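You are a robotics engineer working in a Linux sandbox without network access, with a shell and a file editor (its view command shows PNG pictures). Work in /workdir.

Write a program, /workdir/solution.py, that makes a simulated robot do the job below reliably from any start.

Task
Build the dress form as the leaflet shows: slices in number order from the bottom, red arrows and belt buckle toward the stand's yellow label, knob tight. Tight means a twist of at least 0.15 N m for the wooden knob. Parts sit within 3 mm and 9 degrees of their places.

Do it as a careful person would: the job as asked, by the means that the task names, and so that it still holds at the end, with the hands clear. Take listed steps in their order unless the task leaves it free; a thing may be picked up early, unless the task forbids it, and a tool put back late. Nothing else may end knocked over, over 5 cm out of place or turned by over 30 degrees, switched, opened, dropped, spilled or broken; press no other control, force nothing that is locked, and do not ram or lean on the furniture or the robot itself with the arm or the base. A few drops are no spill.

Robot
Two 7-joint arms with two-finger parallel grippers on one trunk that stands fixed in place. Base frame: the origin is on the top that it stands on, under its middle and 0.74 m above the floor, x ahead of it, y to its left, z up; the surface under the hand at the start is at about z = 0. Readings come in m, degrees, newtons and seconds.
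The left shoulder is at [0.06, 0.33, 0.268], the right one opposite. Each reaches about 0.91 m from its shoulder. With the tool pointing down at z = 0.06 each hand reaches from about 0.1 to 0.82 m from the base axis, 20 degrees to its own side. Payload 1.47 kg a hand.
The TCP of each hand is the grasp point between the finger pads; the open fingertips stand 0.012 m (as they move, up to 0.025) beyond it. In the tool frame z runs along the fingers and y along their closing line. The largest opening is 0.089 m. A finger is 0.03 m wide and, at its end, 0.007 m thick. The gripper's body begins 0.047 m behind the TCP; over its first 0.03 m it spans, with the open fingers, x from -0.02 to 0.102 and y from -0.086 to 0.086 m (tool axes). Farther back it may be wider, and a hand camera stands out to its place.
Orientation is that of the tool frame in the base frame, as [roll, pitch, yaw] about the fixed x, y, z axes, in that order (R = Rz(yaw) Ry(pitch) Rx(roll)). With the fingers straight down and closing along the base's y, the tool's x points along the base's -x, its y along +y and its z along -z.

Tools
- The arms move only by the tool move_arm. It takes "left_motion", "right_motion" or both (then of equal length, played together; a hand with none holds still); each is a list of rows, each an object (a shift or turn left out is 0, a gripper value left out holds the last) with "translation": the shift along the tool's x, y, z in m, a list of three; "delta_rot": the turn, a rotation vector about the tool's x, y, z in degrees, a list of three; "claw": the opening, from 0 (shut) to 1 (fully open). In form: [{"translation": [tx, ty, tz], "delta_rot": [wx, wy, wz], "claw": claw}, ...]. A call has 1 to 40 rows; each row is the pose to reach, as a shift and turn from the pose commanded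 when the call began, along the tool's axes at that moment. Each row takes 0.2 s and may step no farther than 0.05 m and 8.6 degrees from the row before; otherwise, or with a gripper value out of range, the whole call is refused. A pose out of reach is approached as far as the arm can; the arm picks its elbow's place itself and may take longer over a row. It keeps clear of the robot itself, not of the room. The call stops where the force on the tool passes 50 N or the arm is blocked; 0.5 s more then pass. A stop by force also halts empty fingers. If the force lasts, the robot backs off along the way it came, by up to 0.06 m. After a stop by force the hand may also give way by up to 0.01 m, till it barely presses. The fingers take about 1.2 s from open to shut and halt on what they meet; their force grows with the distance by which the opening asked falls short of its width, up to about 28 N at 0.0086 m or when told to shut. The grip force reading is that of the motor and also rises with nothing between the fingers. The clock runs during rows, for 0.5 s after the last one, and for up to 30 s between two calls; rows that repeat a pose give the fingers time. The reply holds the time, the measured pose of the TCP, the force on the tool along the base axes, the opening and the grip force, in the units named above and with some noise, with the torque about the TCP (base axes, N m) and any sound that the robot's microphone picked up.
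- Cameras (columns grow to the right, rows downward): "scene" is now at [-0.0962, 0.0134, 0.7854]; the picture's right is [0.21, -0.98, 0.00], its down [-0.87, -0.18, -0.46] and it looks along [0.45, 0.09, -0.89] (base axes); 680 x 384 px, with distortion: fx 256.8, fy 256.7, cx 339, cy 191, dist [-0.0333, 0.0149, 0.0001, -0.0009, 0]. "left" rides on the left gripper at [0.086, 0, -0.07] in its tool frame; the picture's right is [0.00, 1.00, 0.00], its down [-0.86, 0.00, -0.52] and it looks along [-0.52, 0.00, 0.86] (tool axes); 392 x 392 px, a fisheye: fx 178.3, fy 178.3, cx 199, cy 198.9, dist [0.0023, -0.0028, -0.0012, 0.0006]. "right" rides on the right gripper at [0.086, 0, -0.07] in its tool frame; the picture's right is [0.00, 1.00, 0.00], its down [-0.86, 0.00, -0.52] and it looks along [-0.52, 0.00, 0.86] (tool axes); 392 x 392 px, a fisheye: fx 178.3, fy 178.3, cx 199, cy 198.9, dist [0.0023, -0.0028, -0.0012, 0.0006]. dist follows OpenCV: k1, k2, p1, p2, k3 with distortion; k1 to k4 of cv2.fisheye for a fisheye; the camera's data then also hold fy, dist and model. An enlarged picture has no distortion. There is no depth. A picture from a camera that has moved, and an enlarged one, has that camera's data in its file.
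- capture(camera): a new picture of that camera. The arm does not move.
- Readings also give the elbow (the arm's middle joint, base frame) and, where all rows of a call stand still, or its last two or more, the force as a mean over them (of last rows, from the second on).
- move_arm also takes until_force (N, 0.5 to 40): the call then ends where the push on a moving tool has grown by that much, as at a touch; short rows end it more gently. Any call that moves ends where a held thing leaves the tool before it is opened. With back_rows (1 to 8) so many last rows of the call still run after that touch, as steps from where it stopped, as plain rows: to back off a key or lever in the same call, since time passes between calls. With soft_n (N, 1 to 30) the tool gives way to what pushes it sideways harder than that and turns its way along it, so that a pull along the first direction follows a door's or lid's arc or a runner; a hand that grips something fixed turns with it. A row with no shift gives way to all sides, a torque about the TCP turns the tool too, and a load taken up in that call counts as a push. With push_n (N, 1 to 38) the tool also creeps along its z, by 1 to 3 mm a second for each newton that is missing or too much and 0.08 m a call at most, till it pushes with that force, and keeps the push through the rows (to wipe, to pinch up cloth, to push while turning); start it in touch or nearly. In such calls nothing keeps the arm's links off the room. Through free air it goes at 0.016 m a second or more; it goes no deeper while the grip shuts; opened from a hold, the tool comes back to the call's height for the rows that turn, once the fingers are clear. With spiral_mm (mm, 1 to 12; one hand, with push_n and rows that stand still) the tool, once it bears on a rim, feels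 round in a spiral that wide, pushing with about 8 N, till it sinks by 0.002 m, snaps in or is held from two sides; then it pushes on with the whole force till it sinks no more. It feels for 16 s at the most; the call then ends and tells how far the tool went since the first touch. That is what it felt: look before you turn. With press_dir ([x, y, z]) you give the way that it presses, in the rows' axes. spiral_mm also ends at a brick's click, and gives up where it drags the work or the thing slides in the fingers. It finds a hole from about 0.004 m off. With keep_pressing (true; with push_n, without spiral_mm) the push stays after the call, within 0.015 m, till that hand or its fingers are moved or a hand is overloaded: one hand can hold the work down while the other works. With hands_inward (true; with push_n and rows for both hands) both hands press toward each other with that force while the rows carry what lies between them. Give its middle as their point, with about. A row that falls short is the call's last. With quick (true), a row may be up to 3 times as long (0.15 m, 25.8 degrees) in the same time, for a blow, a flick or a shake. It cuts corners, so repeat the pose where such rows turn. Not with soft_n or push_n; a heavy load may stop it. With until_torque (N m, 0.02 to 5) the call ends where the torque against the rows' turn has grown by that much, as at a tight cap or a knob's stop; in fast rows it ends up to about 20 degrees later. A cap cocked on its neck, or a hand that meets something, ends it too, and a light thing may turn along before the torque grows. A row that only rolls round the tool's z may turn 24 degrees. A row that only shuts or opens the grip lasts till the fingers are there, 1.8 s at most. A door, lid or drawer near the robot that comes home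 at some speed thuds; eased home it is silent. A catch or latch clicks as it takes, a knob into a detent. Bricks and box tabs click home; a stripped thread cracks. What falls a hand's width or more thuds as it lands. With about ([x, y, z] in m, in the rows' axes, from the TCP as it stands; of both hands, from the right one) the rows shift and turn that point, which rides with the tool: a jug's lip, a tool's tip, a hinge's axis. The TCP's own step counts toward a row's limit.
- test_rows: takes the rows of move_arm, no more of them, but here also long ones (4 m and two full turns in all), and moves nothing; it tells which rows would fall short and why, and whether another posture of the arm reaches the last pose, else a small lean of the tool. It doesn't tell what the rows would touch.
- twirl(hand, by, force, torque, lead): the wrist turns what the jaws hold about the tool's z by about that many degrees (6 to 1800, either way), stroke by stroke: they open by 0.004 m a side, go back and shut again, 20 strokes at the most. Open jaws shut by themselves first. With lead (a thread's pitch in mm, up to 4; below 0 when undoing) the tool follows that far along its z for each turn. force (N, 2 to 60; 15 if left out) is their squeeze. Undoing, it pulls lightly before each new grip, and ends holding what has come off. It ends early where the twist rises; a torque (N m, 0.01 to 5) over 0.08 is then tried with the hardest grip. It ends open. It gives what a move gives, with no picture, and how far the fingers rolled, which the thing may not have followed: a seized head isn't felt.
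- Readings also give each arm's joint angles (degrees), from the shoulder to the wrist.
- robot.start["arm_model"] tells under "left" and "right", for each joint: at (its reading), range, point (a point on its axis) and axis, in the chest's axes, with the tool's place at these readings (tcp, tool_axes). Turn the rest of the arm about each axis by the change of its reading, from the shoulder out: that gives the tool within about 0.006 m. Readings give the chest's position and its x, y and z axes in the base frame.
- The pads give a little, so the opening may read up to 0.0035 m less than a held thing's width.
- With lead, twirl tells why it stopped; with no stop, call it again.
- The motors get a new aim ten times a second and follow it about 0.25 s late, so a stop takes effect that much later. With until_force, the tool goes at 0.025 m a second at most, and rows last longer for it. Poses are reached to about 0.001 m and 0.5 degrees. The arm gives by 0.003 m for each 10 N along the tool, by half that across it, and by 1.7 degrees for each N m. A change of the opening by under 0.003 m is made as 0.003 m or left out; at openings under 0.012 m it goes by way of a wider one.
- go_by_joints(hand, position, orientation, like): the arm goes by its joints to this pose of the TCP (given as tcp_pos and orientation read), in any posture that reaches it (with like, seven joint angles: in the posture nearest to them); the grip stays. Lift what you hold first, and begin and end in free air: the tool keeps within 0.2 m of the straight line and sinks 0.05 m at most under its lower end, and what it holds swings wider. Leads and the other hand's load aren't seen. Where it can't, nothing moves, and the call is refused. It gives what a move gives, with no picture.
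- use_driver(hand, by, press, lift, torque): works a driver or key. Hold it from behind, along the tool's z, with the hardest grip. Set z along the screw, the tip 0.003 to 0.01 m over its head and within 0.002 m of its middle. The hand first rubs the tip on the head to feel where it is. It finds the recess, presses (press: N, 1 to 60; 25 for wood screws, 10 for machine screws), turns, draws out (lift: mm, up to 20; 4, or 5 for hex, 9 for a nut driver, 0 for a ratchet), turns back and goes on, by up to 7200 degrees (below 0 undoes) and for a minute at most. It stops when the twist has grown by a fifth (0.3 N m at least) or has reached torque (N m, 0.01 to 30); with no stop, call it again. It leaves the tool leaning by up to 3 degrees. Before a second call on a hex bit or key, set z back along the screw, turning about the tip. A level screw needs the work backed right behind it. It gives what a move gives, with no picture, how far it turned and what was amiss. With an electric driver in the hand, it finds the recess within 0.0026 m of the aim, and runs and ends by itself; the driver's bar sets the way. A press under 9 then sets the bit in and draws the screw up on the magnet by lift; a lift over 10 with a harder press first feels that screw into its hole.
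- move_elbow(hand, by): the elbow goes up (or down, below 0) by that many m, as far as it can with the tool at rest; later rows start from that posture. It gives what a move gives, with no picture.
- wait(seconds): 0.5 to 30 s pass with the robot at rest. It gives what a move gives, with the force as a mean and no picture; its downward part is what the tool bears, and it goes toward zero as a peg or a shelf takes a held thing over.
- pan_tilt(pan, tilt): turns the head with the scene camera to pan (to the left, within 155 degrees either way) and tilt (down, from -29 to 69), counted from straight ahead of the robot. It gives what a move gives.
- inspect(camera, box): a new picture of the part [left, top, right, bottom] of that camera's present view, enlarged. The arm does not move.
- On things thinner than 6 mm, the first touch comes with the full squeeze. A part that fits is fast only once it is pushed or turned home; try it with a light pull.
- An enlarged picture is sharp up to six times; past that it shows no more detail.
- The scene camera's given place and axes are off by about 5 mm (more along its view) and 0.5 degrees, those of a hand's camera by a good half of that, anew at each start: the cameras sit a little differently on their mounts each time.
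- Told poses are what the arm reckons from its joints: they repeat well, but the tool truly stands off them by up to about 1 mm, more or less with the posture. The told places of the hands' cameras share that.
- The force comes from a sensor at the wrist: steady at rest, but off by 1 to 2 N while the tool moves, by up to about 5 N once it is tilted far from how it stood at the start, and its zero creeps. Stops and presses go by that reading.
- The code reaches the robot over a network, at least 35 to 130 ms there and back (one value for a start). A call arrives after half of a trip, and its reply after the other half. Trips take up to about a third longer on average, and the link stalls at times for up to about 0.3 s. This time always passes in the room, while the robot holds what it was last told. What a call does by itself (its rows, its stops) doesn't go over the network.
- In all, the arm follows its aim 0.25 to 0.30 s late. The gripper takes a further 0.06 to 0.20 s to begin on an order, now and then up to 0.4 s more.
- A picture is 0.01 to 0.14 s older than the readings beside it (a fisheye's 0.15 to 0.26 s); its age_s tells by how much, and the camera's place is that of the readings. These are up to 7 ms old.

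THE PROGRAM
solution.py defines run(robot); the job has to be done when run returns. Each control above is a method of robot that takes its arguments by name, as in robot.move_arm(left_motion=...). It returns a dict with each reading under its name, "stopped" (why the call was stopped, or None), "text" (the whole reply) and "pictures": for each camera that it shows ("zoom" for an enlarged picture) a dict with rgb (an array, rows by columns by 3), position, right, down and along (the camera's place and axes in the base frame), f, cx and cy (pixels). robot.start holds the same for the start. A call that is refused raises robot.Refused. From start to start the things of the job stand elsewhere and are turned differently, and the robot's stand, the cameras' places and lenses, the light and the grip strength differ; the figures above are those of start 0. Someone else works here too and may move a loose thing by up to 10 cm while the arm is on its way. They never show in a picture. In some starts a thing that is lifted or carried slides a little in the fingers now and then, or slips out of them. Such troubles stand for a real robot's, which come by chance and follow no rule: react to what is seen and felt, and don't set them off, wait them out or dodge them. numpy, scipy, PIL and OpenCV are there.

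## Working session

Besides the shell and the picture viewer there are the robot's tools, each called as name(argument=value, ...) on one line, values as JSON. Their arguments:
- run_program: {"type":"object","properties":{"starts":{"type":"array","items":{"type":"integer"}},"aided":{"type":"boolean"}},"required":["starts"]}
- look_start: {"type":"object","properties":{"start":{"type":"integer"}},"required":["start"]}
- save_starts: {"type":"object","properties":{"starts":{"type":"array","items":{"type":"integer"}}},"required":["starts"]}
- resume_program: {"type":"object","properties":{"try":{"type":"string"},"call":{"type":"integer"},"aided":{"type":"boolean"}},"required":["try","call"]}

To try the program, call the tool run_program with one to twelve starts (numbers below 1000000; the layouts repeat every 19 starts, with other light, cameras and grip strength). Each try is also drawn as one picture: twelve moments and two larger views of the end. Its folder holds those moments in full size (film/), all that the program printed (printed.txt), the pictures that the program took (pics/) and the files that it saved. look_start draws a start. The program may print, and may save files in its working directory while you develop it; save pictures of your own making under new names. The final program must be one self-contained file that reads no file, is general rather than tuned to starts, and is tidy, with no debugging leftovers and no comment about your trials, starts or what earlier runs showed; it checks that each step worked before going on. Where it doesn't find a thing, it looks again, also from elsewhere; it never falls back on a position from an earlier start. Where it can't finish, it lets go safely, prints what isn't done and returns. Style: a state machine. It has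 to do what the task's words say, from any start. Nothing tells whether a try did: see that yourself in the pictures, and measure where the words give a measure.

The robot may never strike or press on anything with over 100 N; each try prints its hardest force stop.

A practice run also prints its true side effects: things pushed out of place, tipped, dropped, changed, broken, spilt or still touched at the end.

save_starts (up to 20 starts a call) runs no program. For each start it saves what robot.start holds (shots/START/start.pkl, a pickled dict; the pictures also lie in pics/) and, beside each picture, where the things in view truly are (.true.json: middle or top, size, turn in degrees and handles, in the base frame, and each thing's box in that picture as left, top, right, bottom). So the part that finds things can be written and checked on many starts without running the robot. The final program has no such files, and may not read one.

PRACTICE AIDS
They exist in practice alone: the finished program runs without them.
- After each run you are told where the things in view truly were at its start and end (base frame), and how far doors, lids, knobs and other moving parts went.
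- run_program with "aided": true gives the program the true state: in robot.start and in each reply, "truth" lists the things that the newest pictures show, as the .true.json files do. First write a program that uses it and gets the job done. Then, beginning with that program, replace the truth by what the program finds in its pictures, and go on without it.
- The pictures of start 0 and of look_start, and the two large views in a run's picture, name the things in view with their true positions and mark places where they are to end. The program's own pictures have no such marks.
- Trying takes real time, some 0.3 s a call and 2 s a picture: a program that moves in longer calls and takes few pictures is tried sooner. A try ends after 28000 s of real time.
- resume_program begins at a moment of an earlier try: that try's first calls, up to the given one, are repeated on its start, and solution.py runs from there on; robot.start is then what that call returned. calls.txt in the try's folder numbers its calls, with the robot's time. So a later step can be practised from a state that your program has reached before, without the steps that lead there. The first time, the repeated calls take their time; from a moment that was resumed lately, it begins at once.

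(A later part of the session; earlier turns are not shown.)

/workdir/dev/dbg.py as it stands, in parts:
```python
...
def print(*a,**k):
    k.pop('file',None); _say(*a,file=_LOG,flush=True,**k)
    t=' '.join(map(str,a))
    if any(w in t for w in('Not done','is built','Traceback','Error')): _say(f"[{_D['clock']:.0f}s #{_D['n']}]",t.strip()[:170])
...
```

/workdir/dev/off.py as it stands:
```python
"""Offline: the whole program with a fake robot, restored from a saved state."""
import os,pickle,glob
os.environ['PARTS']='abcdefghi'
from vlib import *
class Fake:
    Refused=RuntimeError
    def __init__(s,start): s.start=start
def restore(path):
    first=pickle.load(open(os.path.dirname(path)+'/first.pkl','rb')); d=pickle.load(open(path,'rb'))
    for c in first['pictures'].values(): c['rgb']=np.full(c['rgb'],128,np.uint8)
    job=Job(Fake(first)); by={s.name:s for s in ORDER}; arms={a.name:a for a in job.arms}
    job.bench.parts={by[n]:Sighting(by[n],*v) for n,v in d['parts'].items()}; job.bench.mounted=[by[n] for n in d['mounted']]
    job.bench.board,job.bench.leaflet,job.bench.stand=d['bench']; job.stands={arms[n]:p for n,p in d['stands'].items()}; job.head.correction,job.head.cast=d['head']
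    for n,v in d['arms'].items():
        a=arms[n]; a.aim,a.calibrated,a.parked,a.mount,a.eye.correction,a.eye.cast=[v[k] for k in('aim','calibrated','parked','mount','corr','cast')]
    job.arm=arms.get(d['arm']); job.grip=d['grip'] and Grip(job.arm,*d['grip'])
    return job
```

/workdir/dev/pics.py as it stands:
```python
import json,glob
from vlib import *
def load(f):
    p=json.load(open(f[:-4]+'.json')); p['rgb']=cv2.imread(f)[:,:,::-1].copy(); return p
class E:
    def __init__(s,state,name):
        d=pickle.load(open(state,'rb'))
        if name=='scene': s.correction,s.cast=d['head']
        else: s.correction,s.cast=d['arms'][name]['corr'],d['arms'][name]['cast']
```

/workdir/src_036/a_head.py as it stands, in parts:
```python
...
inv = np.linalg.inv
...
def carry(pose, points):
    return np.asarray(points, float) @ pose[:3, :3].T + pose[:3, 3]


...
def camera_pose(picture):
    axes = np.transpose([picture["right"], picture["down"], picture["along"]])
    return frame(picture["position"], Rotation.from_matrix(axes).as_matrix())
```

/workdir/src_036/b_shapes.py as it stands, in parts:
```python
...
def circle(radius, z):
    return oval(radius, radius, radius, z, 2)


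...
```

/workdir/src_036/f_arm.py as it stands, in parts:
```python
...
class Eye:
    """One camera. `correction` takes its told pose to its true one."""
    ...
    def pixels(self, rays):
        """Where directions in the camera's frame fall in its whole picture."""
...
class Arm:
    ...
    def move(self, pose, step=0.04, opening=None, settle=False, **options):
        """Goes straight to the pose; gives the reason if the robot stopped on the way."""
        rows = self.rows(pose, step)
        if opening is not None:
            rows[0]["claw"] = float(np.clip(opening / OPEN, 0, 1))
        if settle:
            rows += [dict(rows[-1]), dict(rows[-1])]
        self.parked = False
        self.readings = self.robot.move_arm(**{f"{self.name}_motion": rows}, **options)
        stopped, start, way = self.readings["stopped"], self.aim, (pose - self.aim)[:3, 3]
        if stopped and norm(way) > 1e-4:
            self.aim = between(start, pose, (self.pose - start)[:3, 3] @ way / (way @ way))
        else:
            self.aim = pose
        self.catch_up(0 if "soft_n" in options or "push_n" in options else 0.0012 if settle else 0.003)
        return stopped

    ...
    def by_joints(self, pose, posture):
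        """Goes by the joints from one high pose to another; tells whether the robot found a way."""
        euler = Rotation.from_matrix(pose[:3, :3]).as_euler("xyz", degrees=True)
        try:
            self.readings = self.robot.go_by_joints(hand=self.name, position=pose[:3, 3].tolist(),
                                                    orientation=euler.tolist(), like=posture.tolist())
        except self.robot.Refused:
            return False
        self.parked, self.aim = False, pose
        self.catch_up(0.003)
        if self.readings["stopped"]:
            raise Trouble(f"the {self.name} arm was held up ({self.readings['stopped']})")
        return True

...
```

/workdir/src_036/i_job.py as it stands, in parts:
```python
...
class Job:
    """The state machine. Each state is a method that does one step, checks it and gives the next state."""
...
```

run_program(starts=[68,75,58,61,63,65,67,69,70,72,74])

```text
start 68: the program ran to its end; ended at 1272 s after 798 calls; force stops 0; side effects: none; picture: runs/036_start68/film.png
truly, at the start (base frame, m): dress form stand middle [0.286, -0.03, 0.138], turned -90.0 degrees; hem slice middle [0.298, -0.155, 0.015], turned -81.0 degrees; thigh slice middle [0.393, 0.094, 0.015], turned -104.0 degrees; hip slice middle [0.299, -0.26, 0.015], turned -85.0 degrees; high hip slice middle [0.228, 0.219, 0.015], turned -78.0 degrees; waist slice middle [0.266, -0.373, 0.015], turned 21.0 degrees; rib slice middle [0.17, 0.067, 0.015], turned -125.0 degrees; low bust slice middle [0.387, -0.259, 0.015], turned -104.0 degrees; high bust slice middle [0.308, 0.237, 0.015], turned -91.0 degrees; chest slice middle [0.389, -0.156, 0.015], turned -72.0 degrees; shoulder slice middle [0.296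, 0.095, 0.015], turned -97.0 degrees; miniature belt middle [0.401, 0.21, 0.012], turned -89.0 degrees; neck block middle [0.435, 0.314, 0.016], turned 158.0 degrees; miniature choker middle [0.037, -0.226, 0.005], turned 155.0 degrees; wooden knob middle [0.115, -0.152, 0.016], turned -5.0 degrees; dress form leaflet middle [0.565, 0.007, 0.133], turned -87.0 degrees
truly, at the end (base frame, m): dress form stand middle [0.286, -0.03, 0.138], turned -90.0 degrees; hem slice middle [0.288, -0.03, 0.065], turned -90.0 degrees; thigh slice middle [0.289, -0.03, 0.083], turned -90.0 degrees; hip slice middle [0.289, -0.03, 0.101], turned -90.0 degrees; high hip slice middle [0.288, -0.03, 0.119], turned -89.0 degrees; waist slice middle [0.286, -0.03, 0.137], turned -91.0 degrees; rib slice middle [0.286, -0.03, 0.154], turned -90.0 degrees; low bust slice middle [0.283, -0.03, 0.172], turned -90.0 degrees; high bust slice middle [0.282, -0.03, 0.19], turned -90.0 degrees; chest slice middle [0.285, -0.03, 0.208], turned -90.0 degrees; shoulder slice middle [0.286, -0.03, 0.226], turned -90.0 degrees; miniature belt middle [0.284, -0.03, 0.134], turned -93.0 degrees; neck block middle [0.364, 0.447, 0.015], turned 180.0 degrees; miniature choker middle [0.037, -0.226, 0.005], turned 155.0 degrees; wooden knob middle [0.115, -0.152, 0.016], turned -5.0 degrees; yellow wide plug middle [0.16, -0.655, 0.006], turned -90.0 degrees
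Not done: neck, choker, knob, tightening the knob; the op, or a key or number that it needs.

start 75: the program ran to its end; ended at 1009 s after 503 calls; force stops 0; side effects: none; picture: runs/036_start75/film.png
truly, at the start (base frame, m): dress form stand middle [0.336, -0.03, 0.138], turned -90.0 degrees; hem slice middle [0.348, -0.155, 0.015], turned -81.0 degrees; thigh slice middle [0.443, 0.095, 0.015], turned -104.0 degrees; hip slice middle [0.349, -0.26, 0.015], turned -85.0 degrees; high hip slice middle [0.426, 0.306, 0.015], turned -28.0 degrees; waist slice middle [0.155, -0.186, 0.009], turned 145.0 degrees; rib slice middle [0.246, 0.205, 0.015], turned 60.0 degrees; low bust slice middle [0.437, -0.259, 0.015], turned -104.0 degrees; high bust slice middle [0.342, 0.2, 0.015], turned -85.0 degrees; chest slice middle [0.439, -0.155, 0.015], turned -72.0 degrees; shoulder slice middle [0.346, 0.095, 0.015], turned -97.0 degrees; miniature belt middle [0.44, 0.2, 0.012], turned -98.0 degrees; neck block middle [0.322, 0.283, 0.016], turned -17.0 degrees; miniature choker middle [0.194, -0.079, 0.008], turned -55.0 degrees; wooden knob middle [0.39, -0.348, 0.022], turned -7.0 degrees; dress form leaflet middle [0.611, 0.071, 0.133], turned -90.0 degrees
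truly, at the end (base frame, m): dress form stand middle [0.336, -0.03, 0.138], turned -90.0 degrees; hem slice middle [0.339, -0.029, 0.065], turned -90.0 degrees; thigh slice middle [0.339, -0.029, 0.083], turned -90.0 degrees; hip slice middle [0.34, -0.03, 0.101], turned -90.0 degrees; high hip slice middle [0.338, -0.029, 0.119], turned -89.0 degrees; waist slice middle [0.337, -0.029, 0.137], turned -90.0 degrees; rib slice middle [0.336, -0.029, 0.155], turned -90.0 degrees; low bust slice middle [0.333, -0.029, 0.173], turned -90.0 degrees; high bust slice middle [0.333, -0.03, 0.191], turned -89.0 degrees; chest slice middle [0.334, -0.03, 0.209], turned -90.0 degrees; shoulder slice middle [0.337, -0.029, 0.227], turned -90.0 degrees; miniature belt middle [0.336, -0.029, 0.134], turned -89.0 degrees; neck block middle [0.336, -0.029, 0.246], turned -90.0 degrees; miniature choker middle [0.337, -0.029, 0.24], turned -48.0 degrees; wooden knob middle [0.336, -0.03, 0.271], turned -7.0 degrees; yellow wide plug middle [0.211, -0.655, 0.006], turned -90.0 degrees
The dress form is built and its knob is tight.

start 58: the program ran to its end; ended at 1174 s after 609 calls; force stops 0; side effects: none; picture: runs/036_start58/film.png
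truly, at the start (base frame, m): dress form stand middle [0.336, -0.03, 0.138], turned -90.0 degrees; hem slice middle [0.446, -0.022, 0.015], turned 87.0 degrees; thigh slice middle [0.443, 0.094, 0.015], turned -104.0 degrees; hip slice middle [0.349, -0.26, 0.015], turned -85.0 degrees; high hip slice middle [0.21, 0.134, 0.015], turned -36.0 degrees; waist slice middle [0.202, -0.24, 0.014], turned -70.0 degrees; rib slice middle [0.218, 0.027, 0.015], turned -48.0 degrees; low bust slice middle [0.437, -0.259, 0.015], turned -104.0 degrees; high bust slice middle [0.307, 0.254, 0.015], turned -29.0 degrees; chest slice middle [0.439, -0.156, 0.015], turned -72.0 degrees; shoulder slice middle [0.346, 0.095, 0.015], turned -97.0 degrees; miniature belt middle [0.44, 0.2, 0.012], turned -98.0 degrees; neck block middle [0.414, 0.307, 0.016], turned 60.0 degrees; miniature choker middle [0.347, -0.394, 0.008], turned 113.0 degrees; wooden knob middle [0.167, -0.145, 0.016], turned 84.0 degrees; dress form leaflet middle [0.6, -0.043, 0.133], turned -90.0 degrees
truly, at the end (base frame, m): dress form stand middle [0.336, -0.03, 0.138], turned -90.0 degrees; hem slice middle [0.339, -0.029, 0.065], turned -90.0 degrees; thigh slice middle [0.339, -0.03, 0.083], turned -90.0 degrees; hip slice middle [0.339, -0.03, 0.101], turned -90.0 degrees; high hip slice middle [0.338, -0.03, 0.119], turned -90.0 degrees; waist slice middle [0.336, -0.03, 0.137], turned -90.0 degrees; rib slice middle [0.335, -0.03, 0.155], turned -90.0 degrees; low bust slice middle [0.333, -0.03, 0.173], turned -90.0 degrees; high bust slice middle [0.333, -0.029, 0.191], turned -90.0 degrees; chest slice middle [0.335, -0.029, 0.209], turned -90.0 degrees; shoulder slice middle [0.337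, -0.03, 0.227], turned -90.0 degrees; miniature belt middle [0.336, -0.03, 0.134], turned -87.0 degrees; neck block middle [0.337, -0.03, 0.246], turned 90.0 degrees; miniature choker middle [0.338, -0.029, 0.24], turned 114.0 degrees; wooden knob middle [0.336, -0.03, 0.271], turned 82.0 degrees; yellow wide plug middle [0.21, -0.655, 0.006], turned -90.0 degrees
The dress form is built and its knob is tight.

start 61: the program ran to its end; ended at 966 s after 477 calls; force stops 0; side effects: none; picture: runs/036_start61/film.png
truly, at the start (base frame, m): dress form stand middle [0.336, 0.02, 0.138], turned -90.0 degrees; hem slice middle [0.348, -0.105, 0.015], turned -81.0 degrees; thigh slice middle [0.433, 0.133, 0.015], turned 13.0 degrees; hip slice middle [0.349, -0.21, 0.015], turned -85.0 degrees; high hip slice middle [0.227, 0.265, 0.015], turned 53.0 degrees; waist slice middle [0.348, -0.38, 0.009], turned 25.0 degrees; rib slice middle [0.214, 0.024, 0.015], turned 134.0 degrees; low bust slice middle [0.495, -0.238, 0.014], turned 0.0 degrees; high bust slice middle [0.342, 0.25, 0.015], turned -85.0 degrees; chest slice middle [0.439, -0.105, 0.015], turned -72.0 degrees; shoulder slice middle [0.346, 0.145, 0.015], turned -97.0 degrees; miniature belt middle [0.462, 0.338, 0.012], turned 111.0 degrees; neck block middle [0.367, 0.377, 0.014], turned -145.0 degrees; miniature choker middle [0.423, -0.317, 0.011], turned -104.0 degrees; wooden knob middle [0.138, -0.158, 0.016], turned 77.0 degrees; dress form board middle [0.346, 0.02, 0.003], turned -90.0 degrees
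truly, at the end (base frame, m): dress form stand middle [0.336, 0.02, 0.138], turned -90.0 degrees; hem slice middle [0.339, 0.02, 0.065], turned -90.0 degrees; thigh slice middle [0.339, 0.021, 0.083], turned -90.0 degrees; hip slice middle [0.34, 0.021, 0.101], turned -90.0 degrees; high hip slice middle [0.338, 0.02, 0.119], turned -89.0 degrees; waist slice middle [0.337, 0.02, 0.137], turned -90.0 degrees; rib slice middle [0.335, 0.02, 0.155], turned -90.0 degrees; low bust slice middle [0.332, 0.02, 0.173], turned -90.0 degrees; high bust slice middle [0.333, 0.021, 0.191], turned -90.0 degrees; chest slice middle [0.335, 0.021, 0.209], turned -90.0 degrees; shoulder slice middle [0.337, 0.02, 0.227], turned -90.0 degrees; miniature belt middle [0.336, 0.02, 0.134], turned -89.0 degrees; neck block middle [0.336, 0.021, 0.246], turned -90.0 degrees; miniature choker middle [0.337, 0.021, 0.24], turned -105.0 degrees; wooden knob middle [0.336, 0.02, 0.271], turned 70.0 degrees; white small plug middle [0.211, -0.659, 0.006], turned -90.0 degrees
The dress form is built and its knob is tight.

start 63: the program ran to its end; ended at 954 s after 474 calls; force stops 0; side effects: none; picture: runs/036_start63/film.png
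truly, at the start (base frame, m): dress form stand middle [0.286, 0.07, 0.138], turned -90.0 degrees; hem slice middle [0.298, -0.055, 0.015], turned -81.0 degrees; thigh slice middle [0.393, 0.195, 0.015], turned -104.0 degrees; hip slice middle [0.299, -0.16, 0.015], turned -85.0 degrees; high hip slice middle [0.182, 0.276, 0.015], turned -72.0 degrees; waist slice middle [0.099, -0.091, 0.009], turned 114.0 degrees; rib slice middle [0.162, 0.18, 0.015], turned 94.0 degrees; low bust slice middle [0.384, -0.186, 0.015], turned 1.0 degrees; high bust slice middle [0.292, 0.3, 0.015], turned -85.0 degrees; chest slice middle [0.389, -0.055, 0.015], turned -72.0 degrees; shoulder slice middle [0.296, 0.195, 0.015], turned -97.0 degrees; miniature belt middle [0.158, 0.09, 0.012], turned 102.0 degrees; neck block middle [0.361, 0.407, 0.016], turned -37.0 degrees; miniature choker middle [0.157, -0.004, 0.011], turned -45.0 degrees; wooden knob middle [0.29, -0.269, 0.022], turned -92.0 degrees; dress form leaflet middle [0.568, 0.055, 0.133], turned -89.0 degrees
truly, at the end (base frame, m): dress form stand middle [0.286, 0.07, 0.138], turned -90.0 degrees; hem slice middle [0.288, 0.07, 0.065], turned -90.0 degrees; thigh slice middle [0.288, 0.071, 0.083], turned -90.0 degrees; hip slice middle [0.289, 0.07, 0.101], turned -90.0 degrees; high hip slice middle [0.288, 0.07, 0.119], turned -90.0 degrees; rib slice middle [0.285, 0.07, 0.155], turned -90.0 degrees; low bust slice middle [0.282, 0.07, 0.173], turned -90.0 degrees; high bust slice middle [0.282, 0.07, 0.191], turned -90.0 degrees; chest slice middle [0.284, 0.07, 0.209], turned -90.0 degrees; shoulder slice middle [0.286, 0.071, 0.227], turned -90.0 degrees; miniature belt middle [0.285, 0.071, 0.134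], turned -91.0 degrees; neck block middle [0.286, 0.07, 0.246], turned -90.0 degrees; miniature choker middle [0.287, 0.07, 0.24], turned -45.0 degrees; wooden knob middle [0.286, 0.07, 0.271], turned -97.0 degrees; wiring chart middle [0.4, -0.81, 0.172], turned -90.0 degrees; blue denim shorts middle [0.331, 0.606, 0.033], its own corners (two of the hem, then the upper outer ends) [[0.404, 0.667, 0.001], [0.287, 0.652, 0.001], [0.28, 0.586, 0.003], [0.453, 0.541, 0.006]], the middle of its top edge [0.291, 0.51, 0.001], 24% lying open
The dress form is built and its knob is tight.

start 65: the program ran to its end; ended at 977 s after 507 calls; force stops 0; side effects: none; picture: runs/036_start65/film.png
truly, at the start (base frame, m): dress form stand middle [0.336, -0.08, 0.138], turned -90.0 degrees; hem slice middle [0.348, -0.205, 0.015], turned -81.0 degrees; thigh slice middle [0.443, 0.045, 0.015], turned -104.0 degrees; hip slice middle [0.349, -0.31, 0.015], turned -85.0 degrees; high hip slice middle [0.217, -0.089, 0.015], turned 141.0 degrees; waist slice middle [0.207, -0.207, 0.015], turned -114.0 degrees; rib slice middle [0.25, 0.045, 0.015], turned -81.0 degrees; low bust slice middle [0.433, -0.339, 0.015], turned -108.0 degrees; high bust slice middle [0.342, 0.15, 0.015], turned -85.0 degrees; chest slice middle [0.439, -0.205, 0.015], turned -72.0 degrees; shoulder slice middle [0.346, 0.045, 0.015], turned -97.0 degrees; miniature belt middle [0.44, 0.15, 0.012], turned -98.0 degrees; neck block middle [0.361, 0.25, 0.016], turned -124.0 degrees; miniature choker middle [0.083, -0.217, 0.005], turned -142.0 degrees; wooden knob middle [0.266, -0.405, 0.022], turned 35.0 degrees; dress form board middle [0.346, -0.08, 0.003],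 turned -90.0 degrees
truly, at the end (base frame, m): dress form stand middle [0.336, -0.08, 0.138], turned -90.0 degrees; hem slice middle [0.339, -0.08, 0.065], turned -89.0 degrees; thigh slice middle [0.339, -0.08, 0.083], turned -90.0 degrees; hip slice middle [0.339, -0.08, 0.101], turned -89.0 degrees; high hip slice middle [0.338, -0.08, 0.119], turned -91.0 degrees; waist slice middle [0.337, -0.08, 0.137], turned -89.0 degrees; rib slice middle [0.336, -0.079, 0.155], turned -89.0 degrees; low bust slice middle [0.333, -0.08, 0.173], turned -90.0 degrees; high bust slice middle [0.332, -0.079, 0.191], turned -90.0 degrees; chest slice middle [0.335, -0.08, 0.209], turned -89.0 degrees; shoulder slice middle [0.336, -0.08, 0.227], turned -90.0 degrees; miniature belt middle [0.336, -0.079, 0.134], turned -90.0 degrees; neck block middle [0.337, -0.08, 0.246], turned -90.0 degrees; miniature choker middle [0.336, -0.08, 0.24], turned -93.0 degrees; wooden knob middle [0.336, -0.08, 0.271], turned 33.0 degrees; yellow small plug middle [0.209, -0.645, 0.006], turned -90.0 degrees
The dress form is built and its knob is tight.

start 67: the program ran to its end; ended at 1044 s after 525 calls; force stops 0; side effects: none; picture: runs/036_start67/film.png
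truly, at the start (base frame, m): dress form stand middle [0.286, -0.08, 0.138], turned -90.0 degrees; hem slice middle [0.298, -0.205, 0.015], turned -81.0 degrees; thigh slice middle [0.393, 0.045, 0.015], turned -104.0 degrees; hip slice middle [0.299, -0.31, 0.015], turned -85.0 degrees; high hip slice middle [0.149, 0.13, 0.014], turned 82.0 degrees; waist slice middle [0.185, -0.303, 0.015], turned -66.0 degrees; rib slice middle [0.158, 0.013, 0.015], turned 165.0 degrees; low bust slice middle [0.387, -0.309, 0.015], turned -104.0 degrees; high bust slice middle [0.292, 0.15, 0.015], turned -85.0 degrees; chest slice middle [0.389, -0.205, 0.015], turned -72.0 degrees; shoulder slice middle [0.296, 0.045, 0.015], turned -97.0 degrees; miniature belt middle [0.39, 0.15, 0.012], turned -98.0 degrees; neck block middle [0.331, 0.261, 0.016], turned -59.0 degrees; miniature choker middle [0.249, -0.479, 0.005], turned 163.0 degrees; wooden knob middle [0.38, -0.419, 0.022], turned 82.0 degrees; dress form leaflet middle [0.569, -0.097, 0.133], turned -92.0 degrees
truly, at the end (base frame, m): dress form stand middle [0.286, -0.08, 0.138], turned -90.0 degrees; hem slice middle [0.289, -0.079, 0.065], turned -90.0 degrees; thigh slice middle [0.289, -0.08, 0.083], turned -90.0 degrees; hip slice middle [0.29, -0.079, 0.101], turned -90.0 degrees; high hip slice middle [0.288, -0.079, 0.119], turned -91.0 degrees; waist slice middle [0.286, -0.079, 0.137], turned -90.0 degrees; rib slice middle [0.285, -0.08, 0.155], turned -91.0 degrees; low bust slice middle [0.282, -0.08, 0.173], turned -90.0 degrees; high bust slice middle [0.282, -0.079, 0.191], turned -90.0 degrees; chest slice middle [0.285, -0.079, 0.209], turned -90.0 degrees; shoulder slice middle [0.286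, -0.079, 0.227], turned -90.0 degrees; miniature belt middle [0.285, -0.079, 0.134], turned -90.0 degrees; neck block middle [0.286, -0.079, 0.246], turned -90.0 degrees; miniature choker middle [0.286, -0.079, 0.24], turned 164.0 degrees; wooden knob middle [0.286, -0.08, 0.271], turned 82.0 degrees; yellow small plug middle [0.159, -0.645, 0.006], turned -90.0 degrees
The dress form is built and its knob is tight.

start 69: the program ran to its end; ended at 905 s after 451 calls; force stops 0; side effects: none; picture: runs/036_start69/film.png
truly, at the start (base frame, m): dress form stand middle [0.286, -0.03, 0.138], turned -90.0 degrees; hem slice middle [0.298, -0.155, 0.015], turned -81.0 degrees; thigh slice middle [0.393, 0.095, 0.015], turned -104.0 degrees; hip slice middle [0.299, -0.26, 0.015], turned -85.0 degrees; high hip slice middle [0.192, 0.126, 0.015], turned 162.0 degrees; waist slice middle [0.148, -0.144, 0.014], turned -31.0 degrees; rib slice middle [0.146, 0.012, 0.013], turned -44.0 degrees; low bust slice middle [0.387, -0.259, 0.015], turned -104.0 degrees; high bust slice middle [0.292, 0.2, 0.015], turned -85.0 degrees; chest slice middle [0.389, -0.155, 0.015], turned -72.0 degrees; shoulder slice middle [0.296, 0.095, 0.015], turned -97.0 degrees; miniature belt middle [0.295, 0.325, 0.011], turned 145.0 degrees; neck block middle [0.418, 0.287, 0.016], turned -25.0 degrees; miniature choker middle [0.364, -0.348, 0.011], turned 34.0 degrees; wooden knob middle [0.212, -0.366, 0.022], turned 49.0 degrees; dress form leaflet middle [0.554, 0.023, 0.133], turned -92.0 degrees
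truly, at the end (base frame, m): dress form stand middle [0.286, -0.031, 0.138], turned -90.0 degrees; hem slice middle [0.289, -0.031, 0.065], turned -90.0 degrees; thigh slice middle [0.289, -0.031, 0.083], turned -90.0 degrees; hip slice middle [0.29, -0.03, 0.101], turned -90.0 degrees; high hip slice middle [0.289, -0.031, 0.119], turned -90.0 degrees; waist slice middle [0.287, -0.03, 0.137], turned -90.0 degrees; rib slice middle [0.286, -0.031, 0.155], turned -90.0 degrees; low bust slice middle [0.283, -0.031, 0.173], turned -89.0 degrees; high bust slice middle [0.282, -0.031, 0.191], turned -89.0 degrees; chest slice middle [0.284, -0.031, 0.209], turned -90.0 degrees; shoulder slice middle [0.287, -0.03, 0.227], turned -90.0 degrees; miniature belt middle [0.286, -0.031, 0.134], turned -90.0 degrees; neck block middle [0.286, -0.031, 0.246], turned -90.0 degrees; miniature choker middle [0.288, -0.031, 0.24], turned 38.0 degrees; wooden knob middle [0.286, -0.031, 0.271], turned 47.0 degrees; yellow wide plug middle [0.161, -0.655, 0.006], turned -90.0 degrees
The dress form is built and its knob is tight.

start 70: the program ran to its end; ended at 1046 s after 540 calls; force stops 0; side effects: none; picture: runs/036_start70/film.png
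truly, at the start (base frame, m): dress form stand middle [0.286, 0.07, 0.138], turned -90.0 degrees; hem slice middle [0.298, -0.055, 0.015], turned -81.0 degrees; thigh slice middle [0.393, 0.195, 0.015], turned -104.0 degrees; hip slice middle [0.299, -0.16, 0.015], turned -85.0 degrees; high hip slice middle [0.166, 0.038, 0.015], turned 169.0 degrees; waist slice middle [0.179, -0.082, 0.015], turned 99.0 degrees; rib slice middle [0.219, 0.187, 0.015], turned -180.0 degrees; low bust slice middle [0.387, -0.159, 0.015], turned -104.0 degrees; high bust slice middle [0.39, 0.427, 0.014], turned -161.0 degrees; chest slice middle [0.389, -0.055, 0.015], turned -72.0 degrees; shoulder slice middle [0.296, 0.195, 0.015], turned -97.0 degrees; miniature belt middle [0.445, 0.337, 0.011], turned 4.0 degrees; neck block middle [0.272, 0.41, 0.016], turned 169.0 degrees; miniature choker middle [0.411, -0.243, 0.011], turned -138.0 degrees; wooden knob middle [0.31, -0.298, 0.014], turned -4.0 degrees; dress form leaflet middle [0.566, 0.039, 0.133], turned -90.0 degrees
truly, at the end (base frame, m): dress form stand middle [0.286, 0.07, 0.138], turned -90.0 degrees; hem slice middle [0.288, 0.07, 0.065], turned -90.0 degrees; thigh slice middle [0.288, 0.07, 0.083], turned -90.0 degrees; hip slice middle [0.289, 0.07, 0.101], turned -90.0 degrees; high hip slice middle [0.288, 0.07, 0.119], turned -90.0 degrees; waist slice middle [0.286, 0.07, 0.137], turned -90.0 degrees; rib slice middle [0.285, 0.07, 0.155], turned -90.0 degrees; low bust slice middle [0.282, 0.07, 0.173], turned -90.0 degrees; high bust slice middle [0.282, 0.07, 0.191], turned -90.0 degrees; chest slice middle [0.284, 0.07, 0.209], turned -90.0 degrees; shoulder slice middle [0.286, 0.07, 0.227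], turned -90.0 degrees; miniature belt middle [0.284, 0.07, 0.134], turned -91.0 degrees; neck block middle [0.286, 0.07, 0.246], turned 90.0 degrees; miniature choker middle [0.287, 0.07, 0.24], turned -136.0 degrees; wooden knob middle [0.286, 0.07, 0.271], turned -133.0 degrees; wiring chart middle [0.4, -0.81, 0.172], turned -90.0 degrees
solution.py:869: UserWarning: Gimbal lock detected. Setting third angle to zero since it is not possible to uniquely determine all angles.
  if any(self.by_joints(pose, posture) for posture in postures[:2]):
The dress form is built and its knob is tight.

start 72: the program ran to its end; ended at 1006 s after 509 calls; force stops 0; side effects: none; picture: runs/036_start72/film.png
truly, at the start (base frame, m): dress form stand middle [0.336, -0.08, 0.138], turned -90.0 degrees; hem slice middle [0.348, -0.205, 0.015], turned -81.0 degrees; thigh slice middle [0.443, 0.045, 0.015], turned -104.0 degrees; hip slice middle [0.349, -0.31, 0.015], turned -85.0 degrees; high hip slice middle [0.219, 0.101, 0.015], turned 141.0 degrees; waist slice middle [0.403, -0.457, 0.009], turned -44.0 degrees; rib slice middle [0.215, -0.016, 0.015], turned 84.0 degrees; low bust slice middle [0.517, -0.339, 0.012], turned 174.0 degrees; high bust slice middle [0.342, 0.15, 0.015], turned -85.0 degrees; chest slice middle [0.439, -0.205, 0.015], turned -72.0 degrees; shoulder slice middle [0.346, 0.045, 0.015], turned -97.0 degrees; miniature belt middle [0.49, 0.235, 0.011], turned -16.0 degrees; neck block middle [0.341, 0.223, 0.016], turned -150.0 degrees; miniature choker middle [0.158, -0.273, 0.005], turned 150.0 degrees; wooden knob middle [0.279, -0.366, 0.022], turned 113.0 degrees; dress form board middle [0.346, -0.08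, 0.003], turned -90.0 degrees
truly, at the end (base frame, m): dress form stand middle [0.336, -0.08, 0.138], turned -90.0 degrees; hem slice middle [0.338, -0.08, 0.065], turned -90.0 degrees; thigh slice middle [0.338, -0.08, 0.083], turned -90.0 degrees; hip slice middle [0.339, -0.081, 0.101], turned -90.0 degrees; high hip slice middle [0.337, -0.081, 0.119], turned -90.0 degrees; waist slice middle [0.336, -0.08, 0.137], turned -90.0 degrees; rib slice middle [0.335, -0.081, 0.155], turned -90.0 degrees; low bust slice middle [0.332, -0.081, 0.173], turned -90.0 degrees; high bust slice middle [0.332, -0.081, 0.191], turned -90.0 degrees; chest slice middle [0.334, -0.08, 0.209], turned -90.0 degrees; shoulder slice middle [0.336, -0.081, 0.227], turned -90.0 degrees; miniature belt middle [0.335, -0.08, 0.134], turned -90.0 degrees; neck block middle [0.336, -0.08, 0.246], turned -90.0 degrees; miniature choker middle [0.336, -0.079, 0.24], turned -167.0 degrees; wooden knob middle [0.336, -0.08, 0.271], turned 110.0 degrees; yellow small plug middle [0.209, -0.645, 0.006], turned -90.0 degrees
The dress form is built and its knob is tight.

start 74: the program ran to its end; ended at 909 s after 454 calls; force stops 0; side effects: none; picture: runs/036_start74/film.png
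truly, at the start (base frame, m): dress form stand middle [0.336, -0.08, 0.138], turned -90.0 degrees; hem slice middle [0.348, -0.205, 0.015], turned -81.0 degrees; thigh slice middle [0.443, 0.044, 0.015], turned -104.0 degrees; hip slice middle [0.349, -0.31, 0.015], turned -85.0 degrees; high hip slice middle [0.253, 0.151, 0.015], turned -72.0 degrees; waist slice middle [0.105, -0.213, 0.009], turned 92.0 degrees; rib slice middle [0.211, 0.045, 0.015], turned -68.0 degrees; low bust slice middle [0.437, -0.309, 0.015], turned -104.0 degrees; high bust slice middle [0.342, 0.15, 0.015], turned -85.0 degrees; chest slice middle [0.439, -0.206, 0.015], turned -72.0 degrees; shoulder slice middle [0.346, 0.045, 0.015], turned -97.0 degrees; miniature belt middle [0.451, 0.179, 0.012], turned -2.0 degrees; neck block middle [0.428, 0.249, 0.016], turned -122.0 degrees; miniature choker middle [0.249, -0.235, 0.011], turned -31.0 degrees; wooden knob middle [0.378, -0.426, 0.022], turned -105.0 degrees; dress form board middle [0.346, -0.08, 0.003], turned -90.0 degrees
truly, at the end (base frame, m): dress form stand middle [0.336, -0.08, 0.138], turned -90.0 degrees; hem slice middle [0.339, -0.08, 0.065], turned -90.0 degrees; thigh slice middle [0.339, -0.08, 0.083], turned -90.0 degrees; hip slice middle [0.339, -0.08, 0.101], turned -90.0 degrees; high hip slice middle [0.338, -0.08, 0.119], turned -90.0 degrees; waist slice middle [0.336, -0.08, 0.137], turned -90.0 degrees; rib slice middle [0.335, -0.08, 0.155], turned -90.0 degrees; low bust slice middle [0.332, -0.08, 0.173], turned -91.0 degrees; high bust slice middle [0.333, -0.08, 0.191], turned -91.0 degrees; chest slice middle [0.335, -0.08, 0.209], turned -90.0 degrees; shoulder slice middle [0.337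, -0.08, 0.227], turned -90.0 degrees; miniature belt middle [0.334, -0.08, 0.134], turned -88.0 degrees; neck block middle [0.336, -0.08, 0.246], turned -90.0 degrees; miniature choker middle [0.337, -0.081, 0.24], turned -30.0 degrees; wooden knob middle [0.336, -0.08, 0.271], turned -105.0 degrees; yellow small plug middle [0.209, -0.645, 0.006], turned -90.0 degrees
The dress form is built and its knob is tight.
```

```bash
cd /workdir; cat runs/036_start68/printed.txt; sed -n 440,800p runs/036_start68/calls.txt | sed 's/move_arm/m/; s/go_by_joints/J/; s/inspect/I/; s/ s / /' | tr '\n' ';' | cut -c1-5000
```

```text
Not done: neck, choker, knob, tightening the knob; the op, or a key or number that it needs.
440 696.7 m;441 697.6 m;442 699.0 m;443 699.1 I;444 700.7 m;445 703.1 J;446 706.1 J;447 708.5 m;448 708.5 I;449 709.9 m;450 712.7 m;451 714.9 m;452 716.8 m;453 718.6 m;454 720.0 m;455 722.2 m;456 724.5 J;457 725.9 m;458 725.9 I;459 727.1 m;460 728.3 m;461 729.5 m;462 732.5 m;463 734.1 m;464 736.1 m;465 737.3 m;466 738.3 m;467 739.7 m;468 739.8 I;469 741.1 m;470 743.3 J;471 747.3 m;472 747.4 I;473 748.2 m;474 751.0 m;475 753.2 m;476 755.1 m;477 756.1 m;478 757.5 m;479 759.7 m;480 761.3 m;481 762.7 m;482 763.9 m;483 764.0 I;484 765.2 m;485 766.4 m;486 767.5 m;487 770.5 m;488 771.9 m;489 773.8 m;490 774.9 m;491 775.9 m;492 777.3 m;493 777.4 I;494 778.4 m;495 781.3 J;496 784.7 m;497 787.1 m;498 788.3 m;499 789.5 m;500 789.5 I;501 790.9 m;502 793.7 m;503 795.9 m;504 797.3 m;505 798.4 m;506 799.8 m;507 802.1 m;508 803.6 m;509 805.0 m;510 806.2 m;511 806.2 I;512 807.4 m;513 808.6 m;514 809.8 m;515 812.8 m;516 813.8 m;517 815.8 m;518 817.0 m;519 818.0 m;520 819.4 m;521 819.4 I;522 822.9 m;523 824.1 m;524 824.1 I;525 826.1 m;526 826.2 I;527 827.5 m;528 830.3 m;529 832.5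 m;530 833.9 m;531 834.9 m;532 836.3 m;533 838.3 m;534 840.9 m;535 841.7 m;536 843.1 m;537 844.0 m;538 846.1 m;539 846.1 I;540 846.2 I;541 849.9 m;542 849.9 I;543 850.0 I;544 851.9 m;545 857.6 J;546 859.0 m;547 859.0 I;548 859.1 I;549 862.8 m;550 863.5 m;551 864.5 m;552 865.7 m;553 866.5 m;554 869.2 J;555 870.2 pan_tilt;556 870.3 I;557 870.4 I;558 870.4 I;559 870.5 I;560 870.6 I;561 870.7 I;562 870.8 I;563 870.8 I;564 870.9 I;565 871.0 I;566 875.6 m;567 877.8 m;568 877.8 I;569 898.1 m;570 900.3 m;571 904.7 m;572 906.9 m;573 907.6 m;574 909.0 m;575 911.0 m;576 913.3 m;577 913.3 I;578 913.6 I;579 915.8 m;580 918.0 J;581 919.1 pan_tilt;582 919.1 I;583 919.2 I;584 919.3 I;585 919.4 I;586 919.5 I;587 919.5 I;588 919.6 I;589 919.7 I;590 919.7 I;591 919.8 I;592 925.9 m;593 927.1 m;594 927.2 I;595 929.2 m;596 932.0 J;597 934.9 J;598 937.1 m;599 937.2 I;600 939.0 m;601 941.0 J;602 944.4 m;603 944.4 I;604 946.3 m;605 947.5 J;606 950.7 m;607 952.9 m;608 952.9 I;609 954.8 m;610 957.4 J;611 960.2 m;612 962.4 m;613 962.4 I;614 964.6 m;615 966.8 J;616 970.8 m;617 970.9 I;618 972.8 m;619 975.0 J;620 978.0 m;621 978.1 I;622 979.9 m;623 981.4 J;624 986.0 m;625 986.0 I;626 988.0 m;627 989.8 J;628 993.4 m;629 993.5 I;630 995.5 m;631 997.2 J;632 1000.2 m;633 1000.3 I;634 1002.3 m;635 1004.3 J;636 1007.3 J;637 1009.3 m;638 1009.4 I;639 1011.1 m;640 1014.1 J;641 1017.4 J;642 1020.4 m;643 1020.4 I;644 1022.5 m;645 1025.8 J;646 1028.0 J;647 1030.2 m;648 1030.3 I;649 1031.5 m;650 1032.7 m;651 1033.9 m;652 1035.5 m;653 1037.5 J;654 1038.5 pan_tilt;655 1038.6 I;656 1038.7 I;657 1038.7 I;658 1038.8 I;659 1038.9 I;660 1039.0 I;661 1039.0 I;662 1039.1 I;663 1039.2 I;664 1039.2 I;665 1044.8 m;666 1044.9 I;667 1047.0 m;668 1049.9 J;669 1051.9 J;670 1054.1 m;671 1054.2 I;672 1056.2 m;673 1058.0 J;674 1061.4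 m;675 1061.5 I;676 1063.5 m;677 1064.7 J;678 1068.5 m;679 1071.5 m;680 1071.5 I;681 1073.4 m;682 1075.3 J;683 1078.4 m;684 1080.5 m;685 1080.6 I;686 1082.9 m;687 1085.7 J;688 1088.9 m;689 1089.0 I;690 1090.9 m;691 1092.3 J;692 1095.4 m;693 1095.4 I;694 1098.0 m;695 1099.5 J;696 1103.3 m;697 1103.4 I;698 1105.2 m;699 1107.0 J;700 1110.7 m;701 1110.7 I;702 1112.7 m;703 1115.2 J;704 1118.2 m;705 1118.2 I;706 1120.9 m;707 1122.9 J;708 1126.7 J;709 1128.7 m;710 1128.8 I;711 1130.5 m;712 1133.5 J;713 1137.0 J;714 1139.2 m;715 1139.3 I;716 1141.2 m;717 1144.5 J;718 1146.6 J;719 1148.8 m;720 1148.9 I;721 1150.0 m;722 1151.2 m;723 1152.4 m;724 1154.1 m;725 1156.1 J;726 1157.2 pan_tilt;727 1157.2 I;728 1157.3 I;729 1157.4 I;730 1157.5 I;731 1157.5 I;732 1157.6 I;733 1157.7 I;734 1157.8 I;735 1157.8 I;736 1157.9 I;737 1163.3 m;738 1163.4 I;739 1165.4 m;740 1168.2 J;741 1170.9 J;742 1173.1 m;743 1173.2 I;744 1175.1 m;745 1177.0 J;746 1180.4 m;747 1180.5 I;748 1182.3 m;749 1184.3 J;750 1187.5 m;751 1190.5 m;752 1190.5 I;753 1192.4 m;754 1194.2 J;755 1197.2 m;756 1199.3 m;757 1199.4 I;758 1201.4 m;759 1203.5 J;760 1206.7 m;761 1206.7 I;762 1209.4 m;763 1211.7 J;764 1214.7 m;765 1214.7 I;766 1217.3 m;767 1218.7 J;768 1223.2 m;769 1223.3 I;770 1225.2 m;771 1227.0 J;772 1230.6 m;773 1230.7 I;774 1232.7 m;775 1234.5 J;776 1237.5 m;777 1237.6 I;778 1239.7 m;779 1240.9 J;780 1243.9 J;781 1245.9 m;782 1245.9 I;783 1247.6 m;784 1250.6 J;785 1254.0 J;786 1256.1 m;787 1256.3 I;788 1258.2 m;789 1261.7 J;790 1263.7 J;791 1266.0 m;792 1267.2 m;793 1267.2 I;794 1269.3 m;795 1272.1 J;
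```

View /workdir/runs/036_start68/film.png

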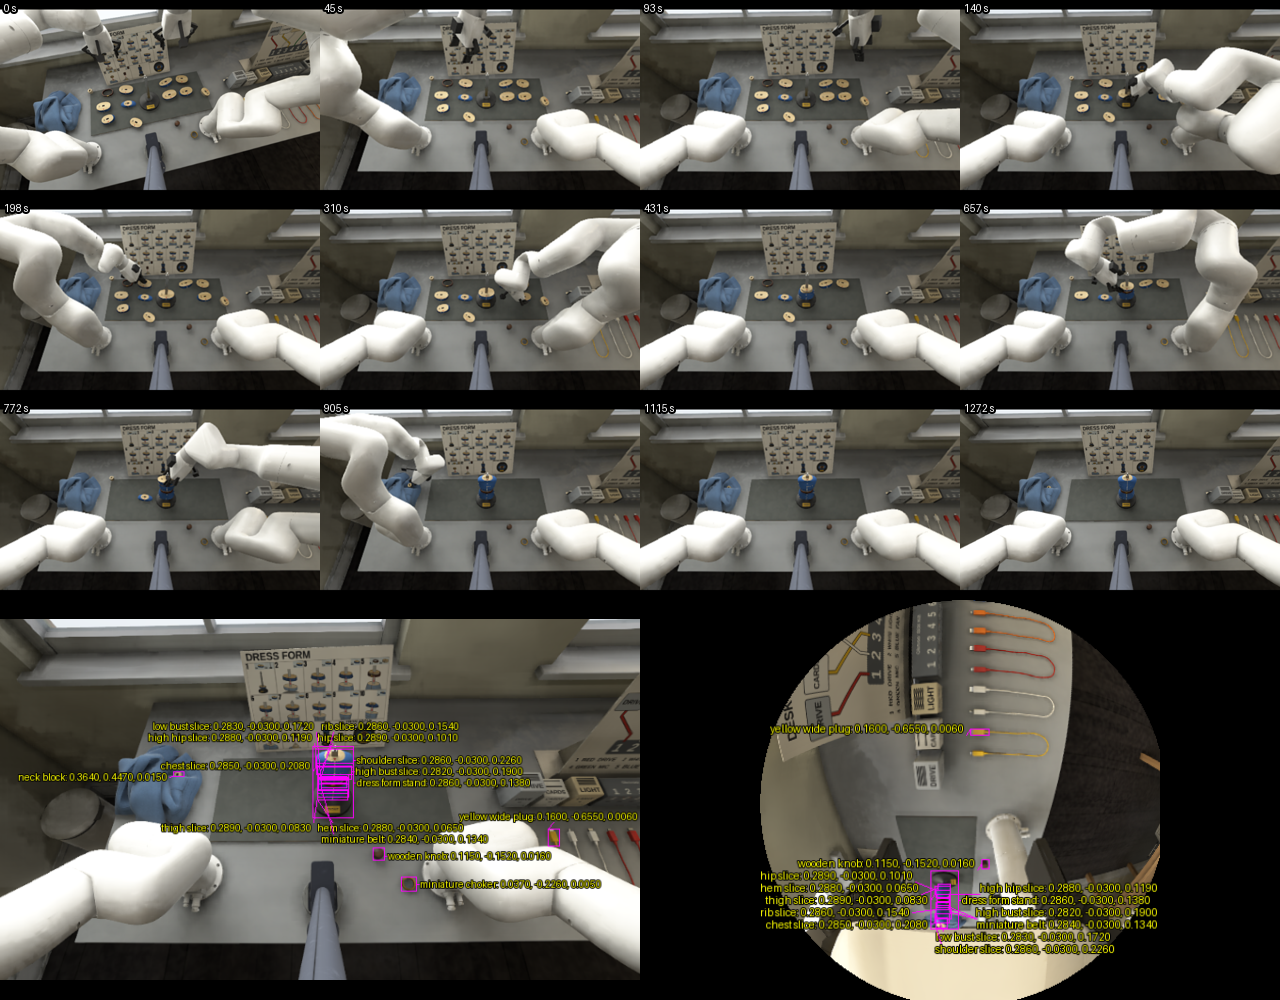

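```bash
cd /workdir; cat > dev/seq.py <<'E'
import cv2,numpy as np,json,glob,os,sys
run,a,b=sys.argv[1],int(sys.argv[2]),int(sys.argv[3]); head=len(sys.argv)>4
d=f'/workdir/runs/{run}'
fs=sorted(int(os.path.basename(f).split('_')[0]) for f in glob.glob(d+'/pics/*_zoom.png'))
ins=[int(l.split()[0]) for l in open(d+'/calls.txt') if l.split()[-1]=='inspect']
ims=[]
for n,c in zip(fs,ins):
    p=json.load(open(f'{d}/pics/{n:03d}_zoom.json'))
    if not a<=c<=b or (p['position'][2]>0.7 and not head): continue
    print(n,c,np.round(p['position'],3),np.round(p['along'],2))
    im=cv2.resize(cv2.imread(f'{d}/pics/{n:03d}_zoom.png'),(330,330)); cv2.putText(im,f'{n} #{c}',(5,20),0,0.7,(0,255,255),2); ims.append(im)
ims=ims[:15]
while len(ims)%5: ims.append(0*ims[0])
cv2.imwrite('/workdir/view/a.png',np.vstack([np.hstack(ims[i:i+5]) for i in range(0,len(ims),5)]))
E
python dev/seq.py 036_start68 566 650
```

```text
621 568 [0.378 0.494 0.164] [-0.   -0.36 -0.93]
631 577 [0.356 0.499 0.167] [ 0.   -0.36 -0.93]
632 578 [0.356 0.499 0.167] [ 0.   -0.36 -0.93]
648 594 [ 0.397 -0.182  0.221] [-0.    0.59 -0.81]
653 599 [0.285 0.483 0.22 ] [-0.3  -0.51 -0.81]
657 603 [ 0.205 -0.561  0.221] [-0.    0.59 -0.81]
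663 608 [0.284 0.272 0.22 ] [-0.3  -0.51 -0.81]
668 613 [ 0.206 -0.292  0.252] [ 0.    0.36 -0.93]
672 617 [0.409 0.502 0.22 ] [ 0.   -0.59 -0.81]
676 621 [ 0.405 -0.563  0.22 ] [-0.    0.59 -0.81]
680 625 [0.408 0.292 0.22 ] [-0.   -0.59 -0.81]
684 629 [ 0.407 -0.352  0.22 ] [-0.    0.59 -0.81]
688 633 [0.271 0.48  0.183] [-0.72 -0.42 -0.56]
694 638 [ 0.046 -0.589  0.261] [-0.    0.59 -0.81]
699 643 [-0.105  0.14   0.22 ] [ 0.59 -0.   -0.81]
704 648 [ 0.121 -0.066  0.22 ] [-0.29 -0.51 -0.81]
```

View /workdir/view/a.png

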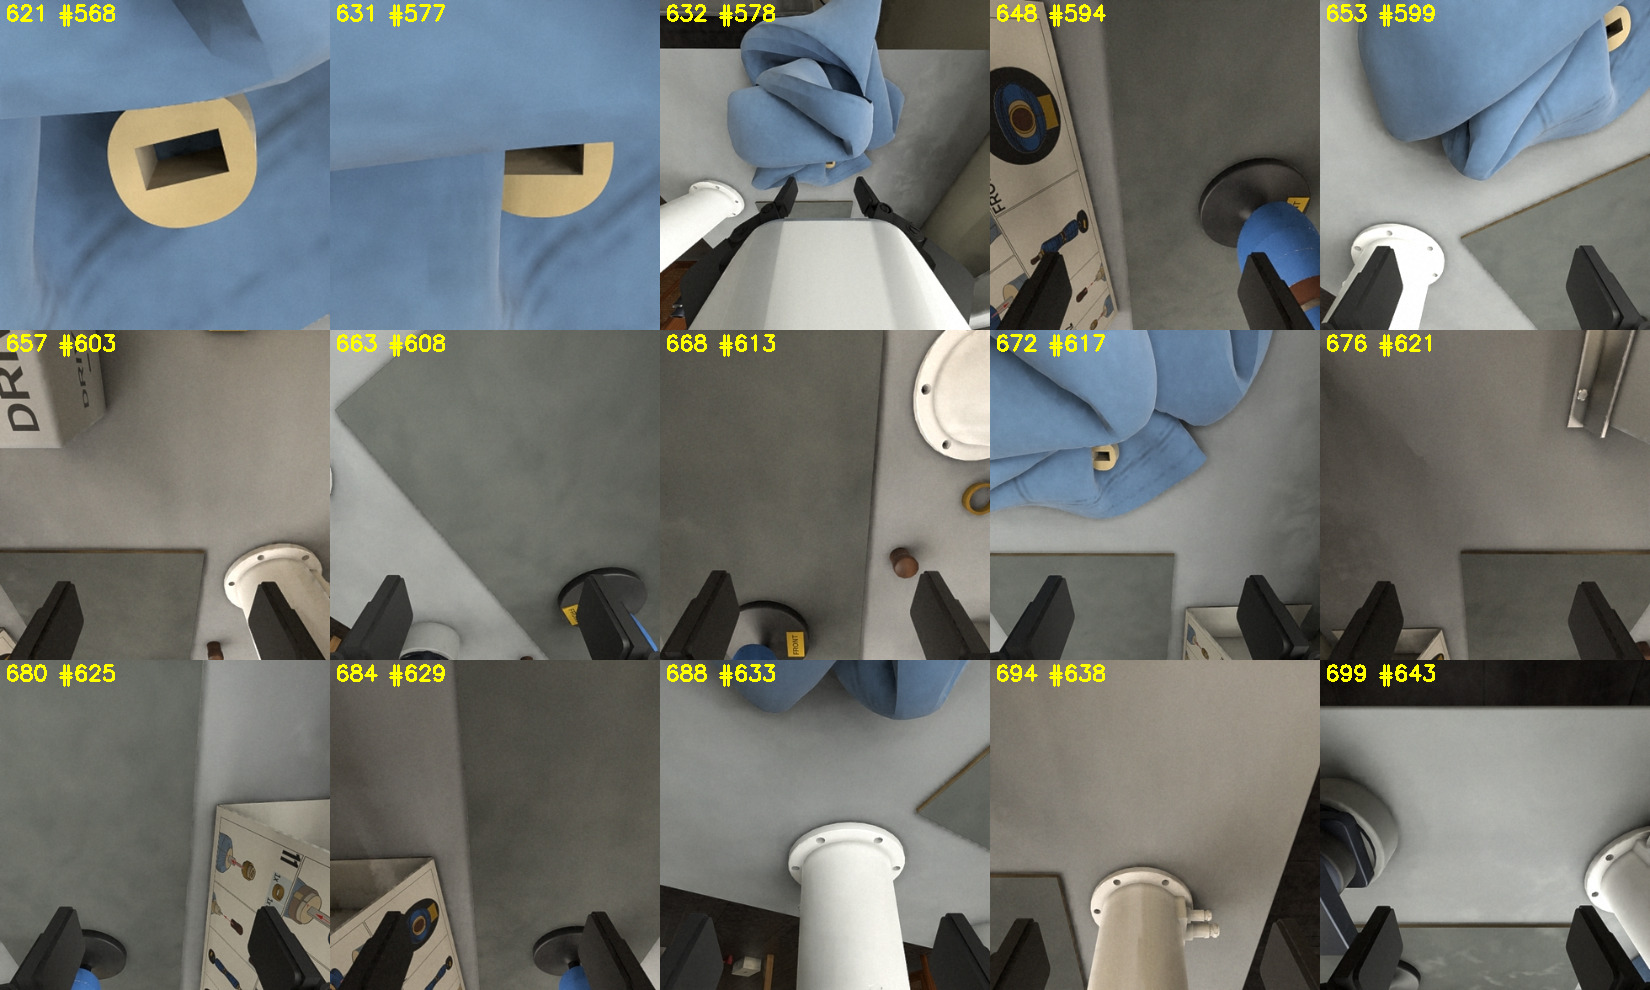

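```bash
cd /workdir; cat dev/x_drop.py; cd dev; python - <<'E'
from off import *
from pics import load
first=pickle.load(open('/workdir/shots/11/start.pkl','rb'))
job=Job(Fake(first))
p=load('/workdir/runs/036_start68/pics/704_zoom.png')
print(np.round(p['position'],3),p['f'],p['cx'],p['cy'])
for name in ('left','right'):
    e=Eye(Fake(first),name); told=camera_pose(p)
    place=np.array([0.286,-0.03,0.246]); rims=np.vstack([circle(0.025,z) for z in (-.02,.02)])+place
    px=e.pixels(carry(inv(told),rims)); print(px.min(0),px.max(0))
E
python -c "import scipy; print(scipy.__version__)"
```

```text
import random as _random
_travel=Arm.travel
_SEED={SEED}
def _x_travel(self,path,room,balls):
    job=_D['job']
    _rng=_D.setdefault('rng',_random.Random(_SEED+int(1e4*job.robot.start['left_tcp_pos'][0])+int(1e3*job.robot.start['pictures']['scene']['f'])))
    if job.holding and job.shape not in _D.setdefault('dropped',[]) and norm((path[0]-job.bench.stand)[:2,3])<0.05:
        _D['dropped'].append(job.shape); kind=_rng.choice(['post','rise','rise','mid','none','none'] if job.shape.number else ['post','rise','rise','mid'])
        if job.shape.number and job.shape.number<{FROM}: kind='none'
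        if kind in('rise','mid'):
            if kind=='rise': self.rise(room)
            else: self.move(at_height(self.aim,0.16+0.12*_rng.random()))
            P=shifted(self.aim,(0.4 if kind=='rise' else 0.1)*_rng.random()*(path[0]-self.aim)[:3,3]*(1,1,0))
            self.move(P@twist(np.r_[0,0,0,[_rng.gauss(0,0.15) for _ in range(3)]]))
        elif kind=='post':
            back=(self.aim-path[0])[:3,3]*(1,1,0); _travel(self,path,room,balls)
            self.move(shifted(self.aim,_rng.choice([0,0.01,0.03,0.06,0.1])*back/norm(back)+0.04*_rng.random()*UP))
        if kind!='none':
            self.set_opening(job.grip.width+0.005); job.robot._r.wait(seconds=1.5)
            t={a['name']:a for a in job.robot._r.capture(camera='scene').get('truth') or []}; t=next((t[n] for n,s in _NAMES.items() if s is job.shape and n in t),None)
            print('   DROP',kind,job.shape.name,_p(self.pose@job.grip.held),'->',t and (t['centre'],t.get('tilt'))); raise Trouble('on purpose')
    return _travel(self,path,room,balls)
Arm.travel=_x_travel
[ 0.121 -0.066  0.22 ] 269.1 194.5 243.2
[456.02438617 -45.13842411] [544.10685697  82.49611523]
[456.02438617 -45.13842411] [544.10685697  82.49611523]
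1.16.1
```

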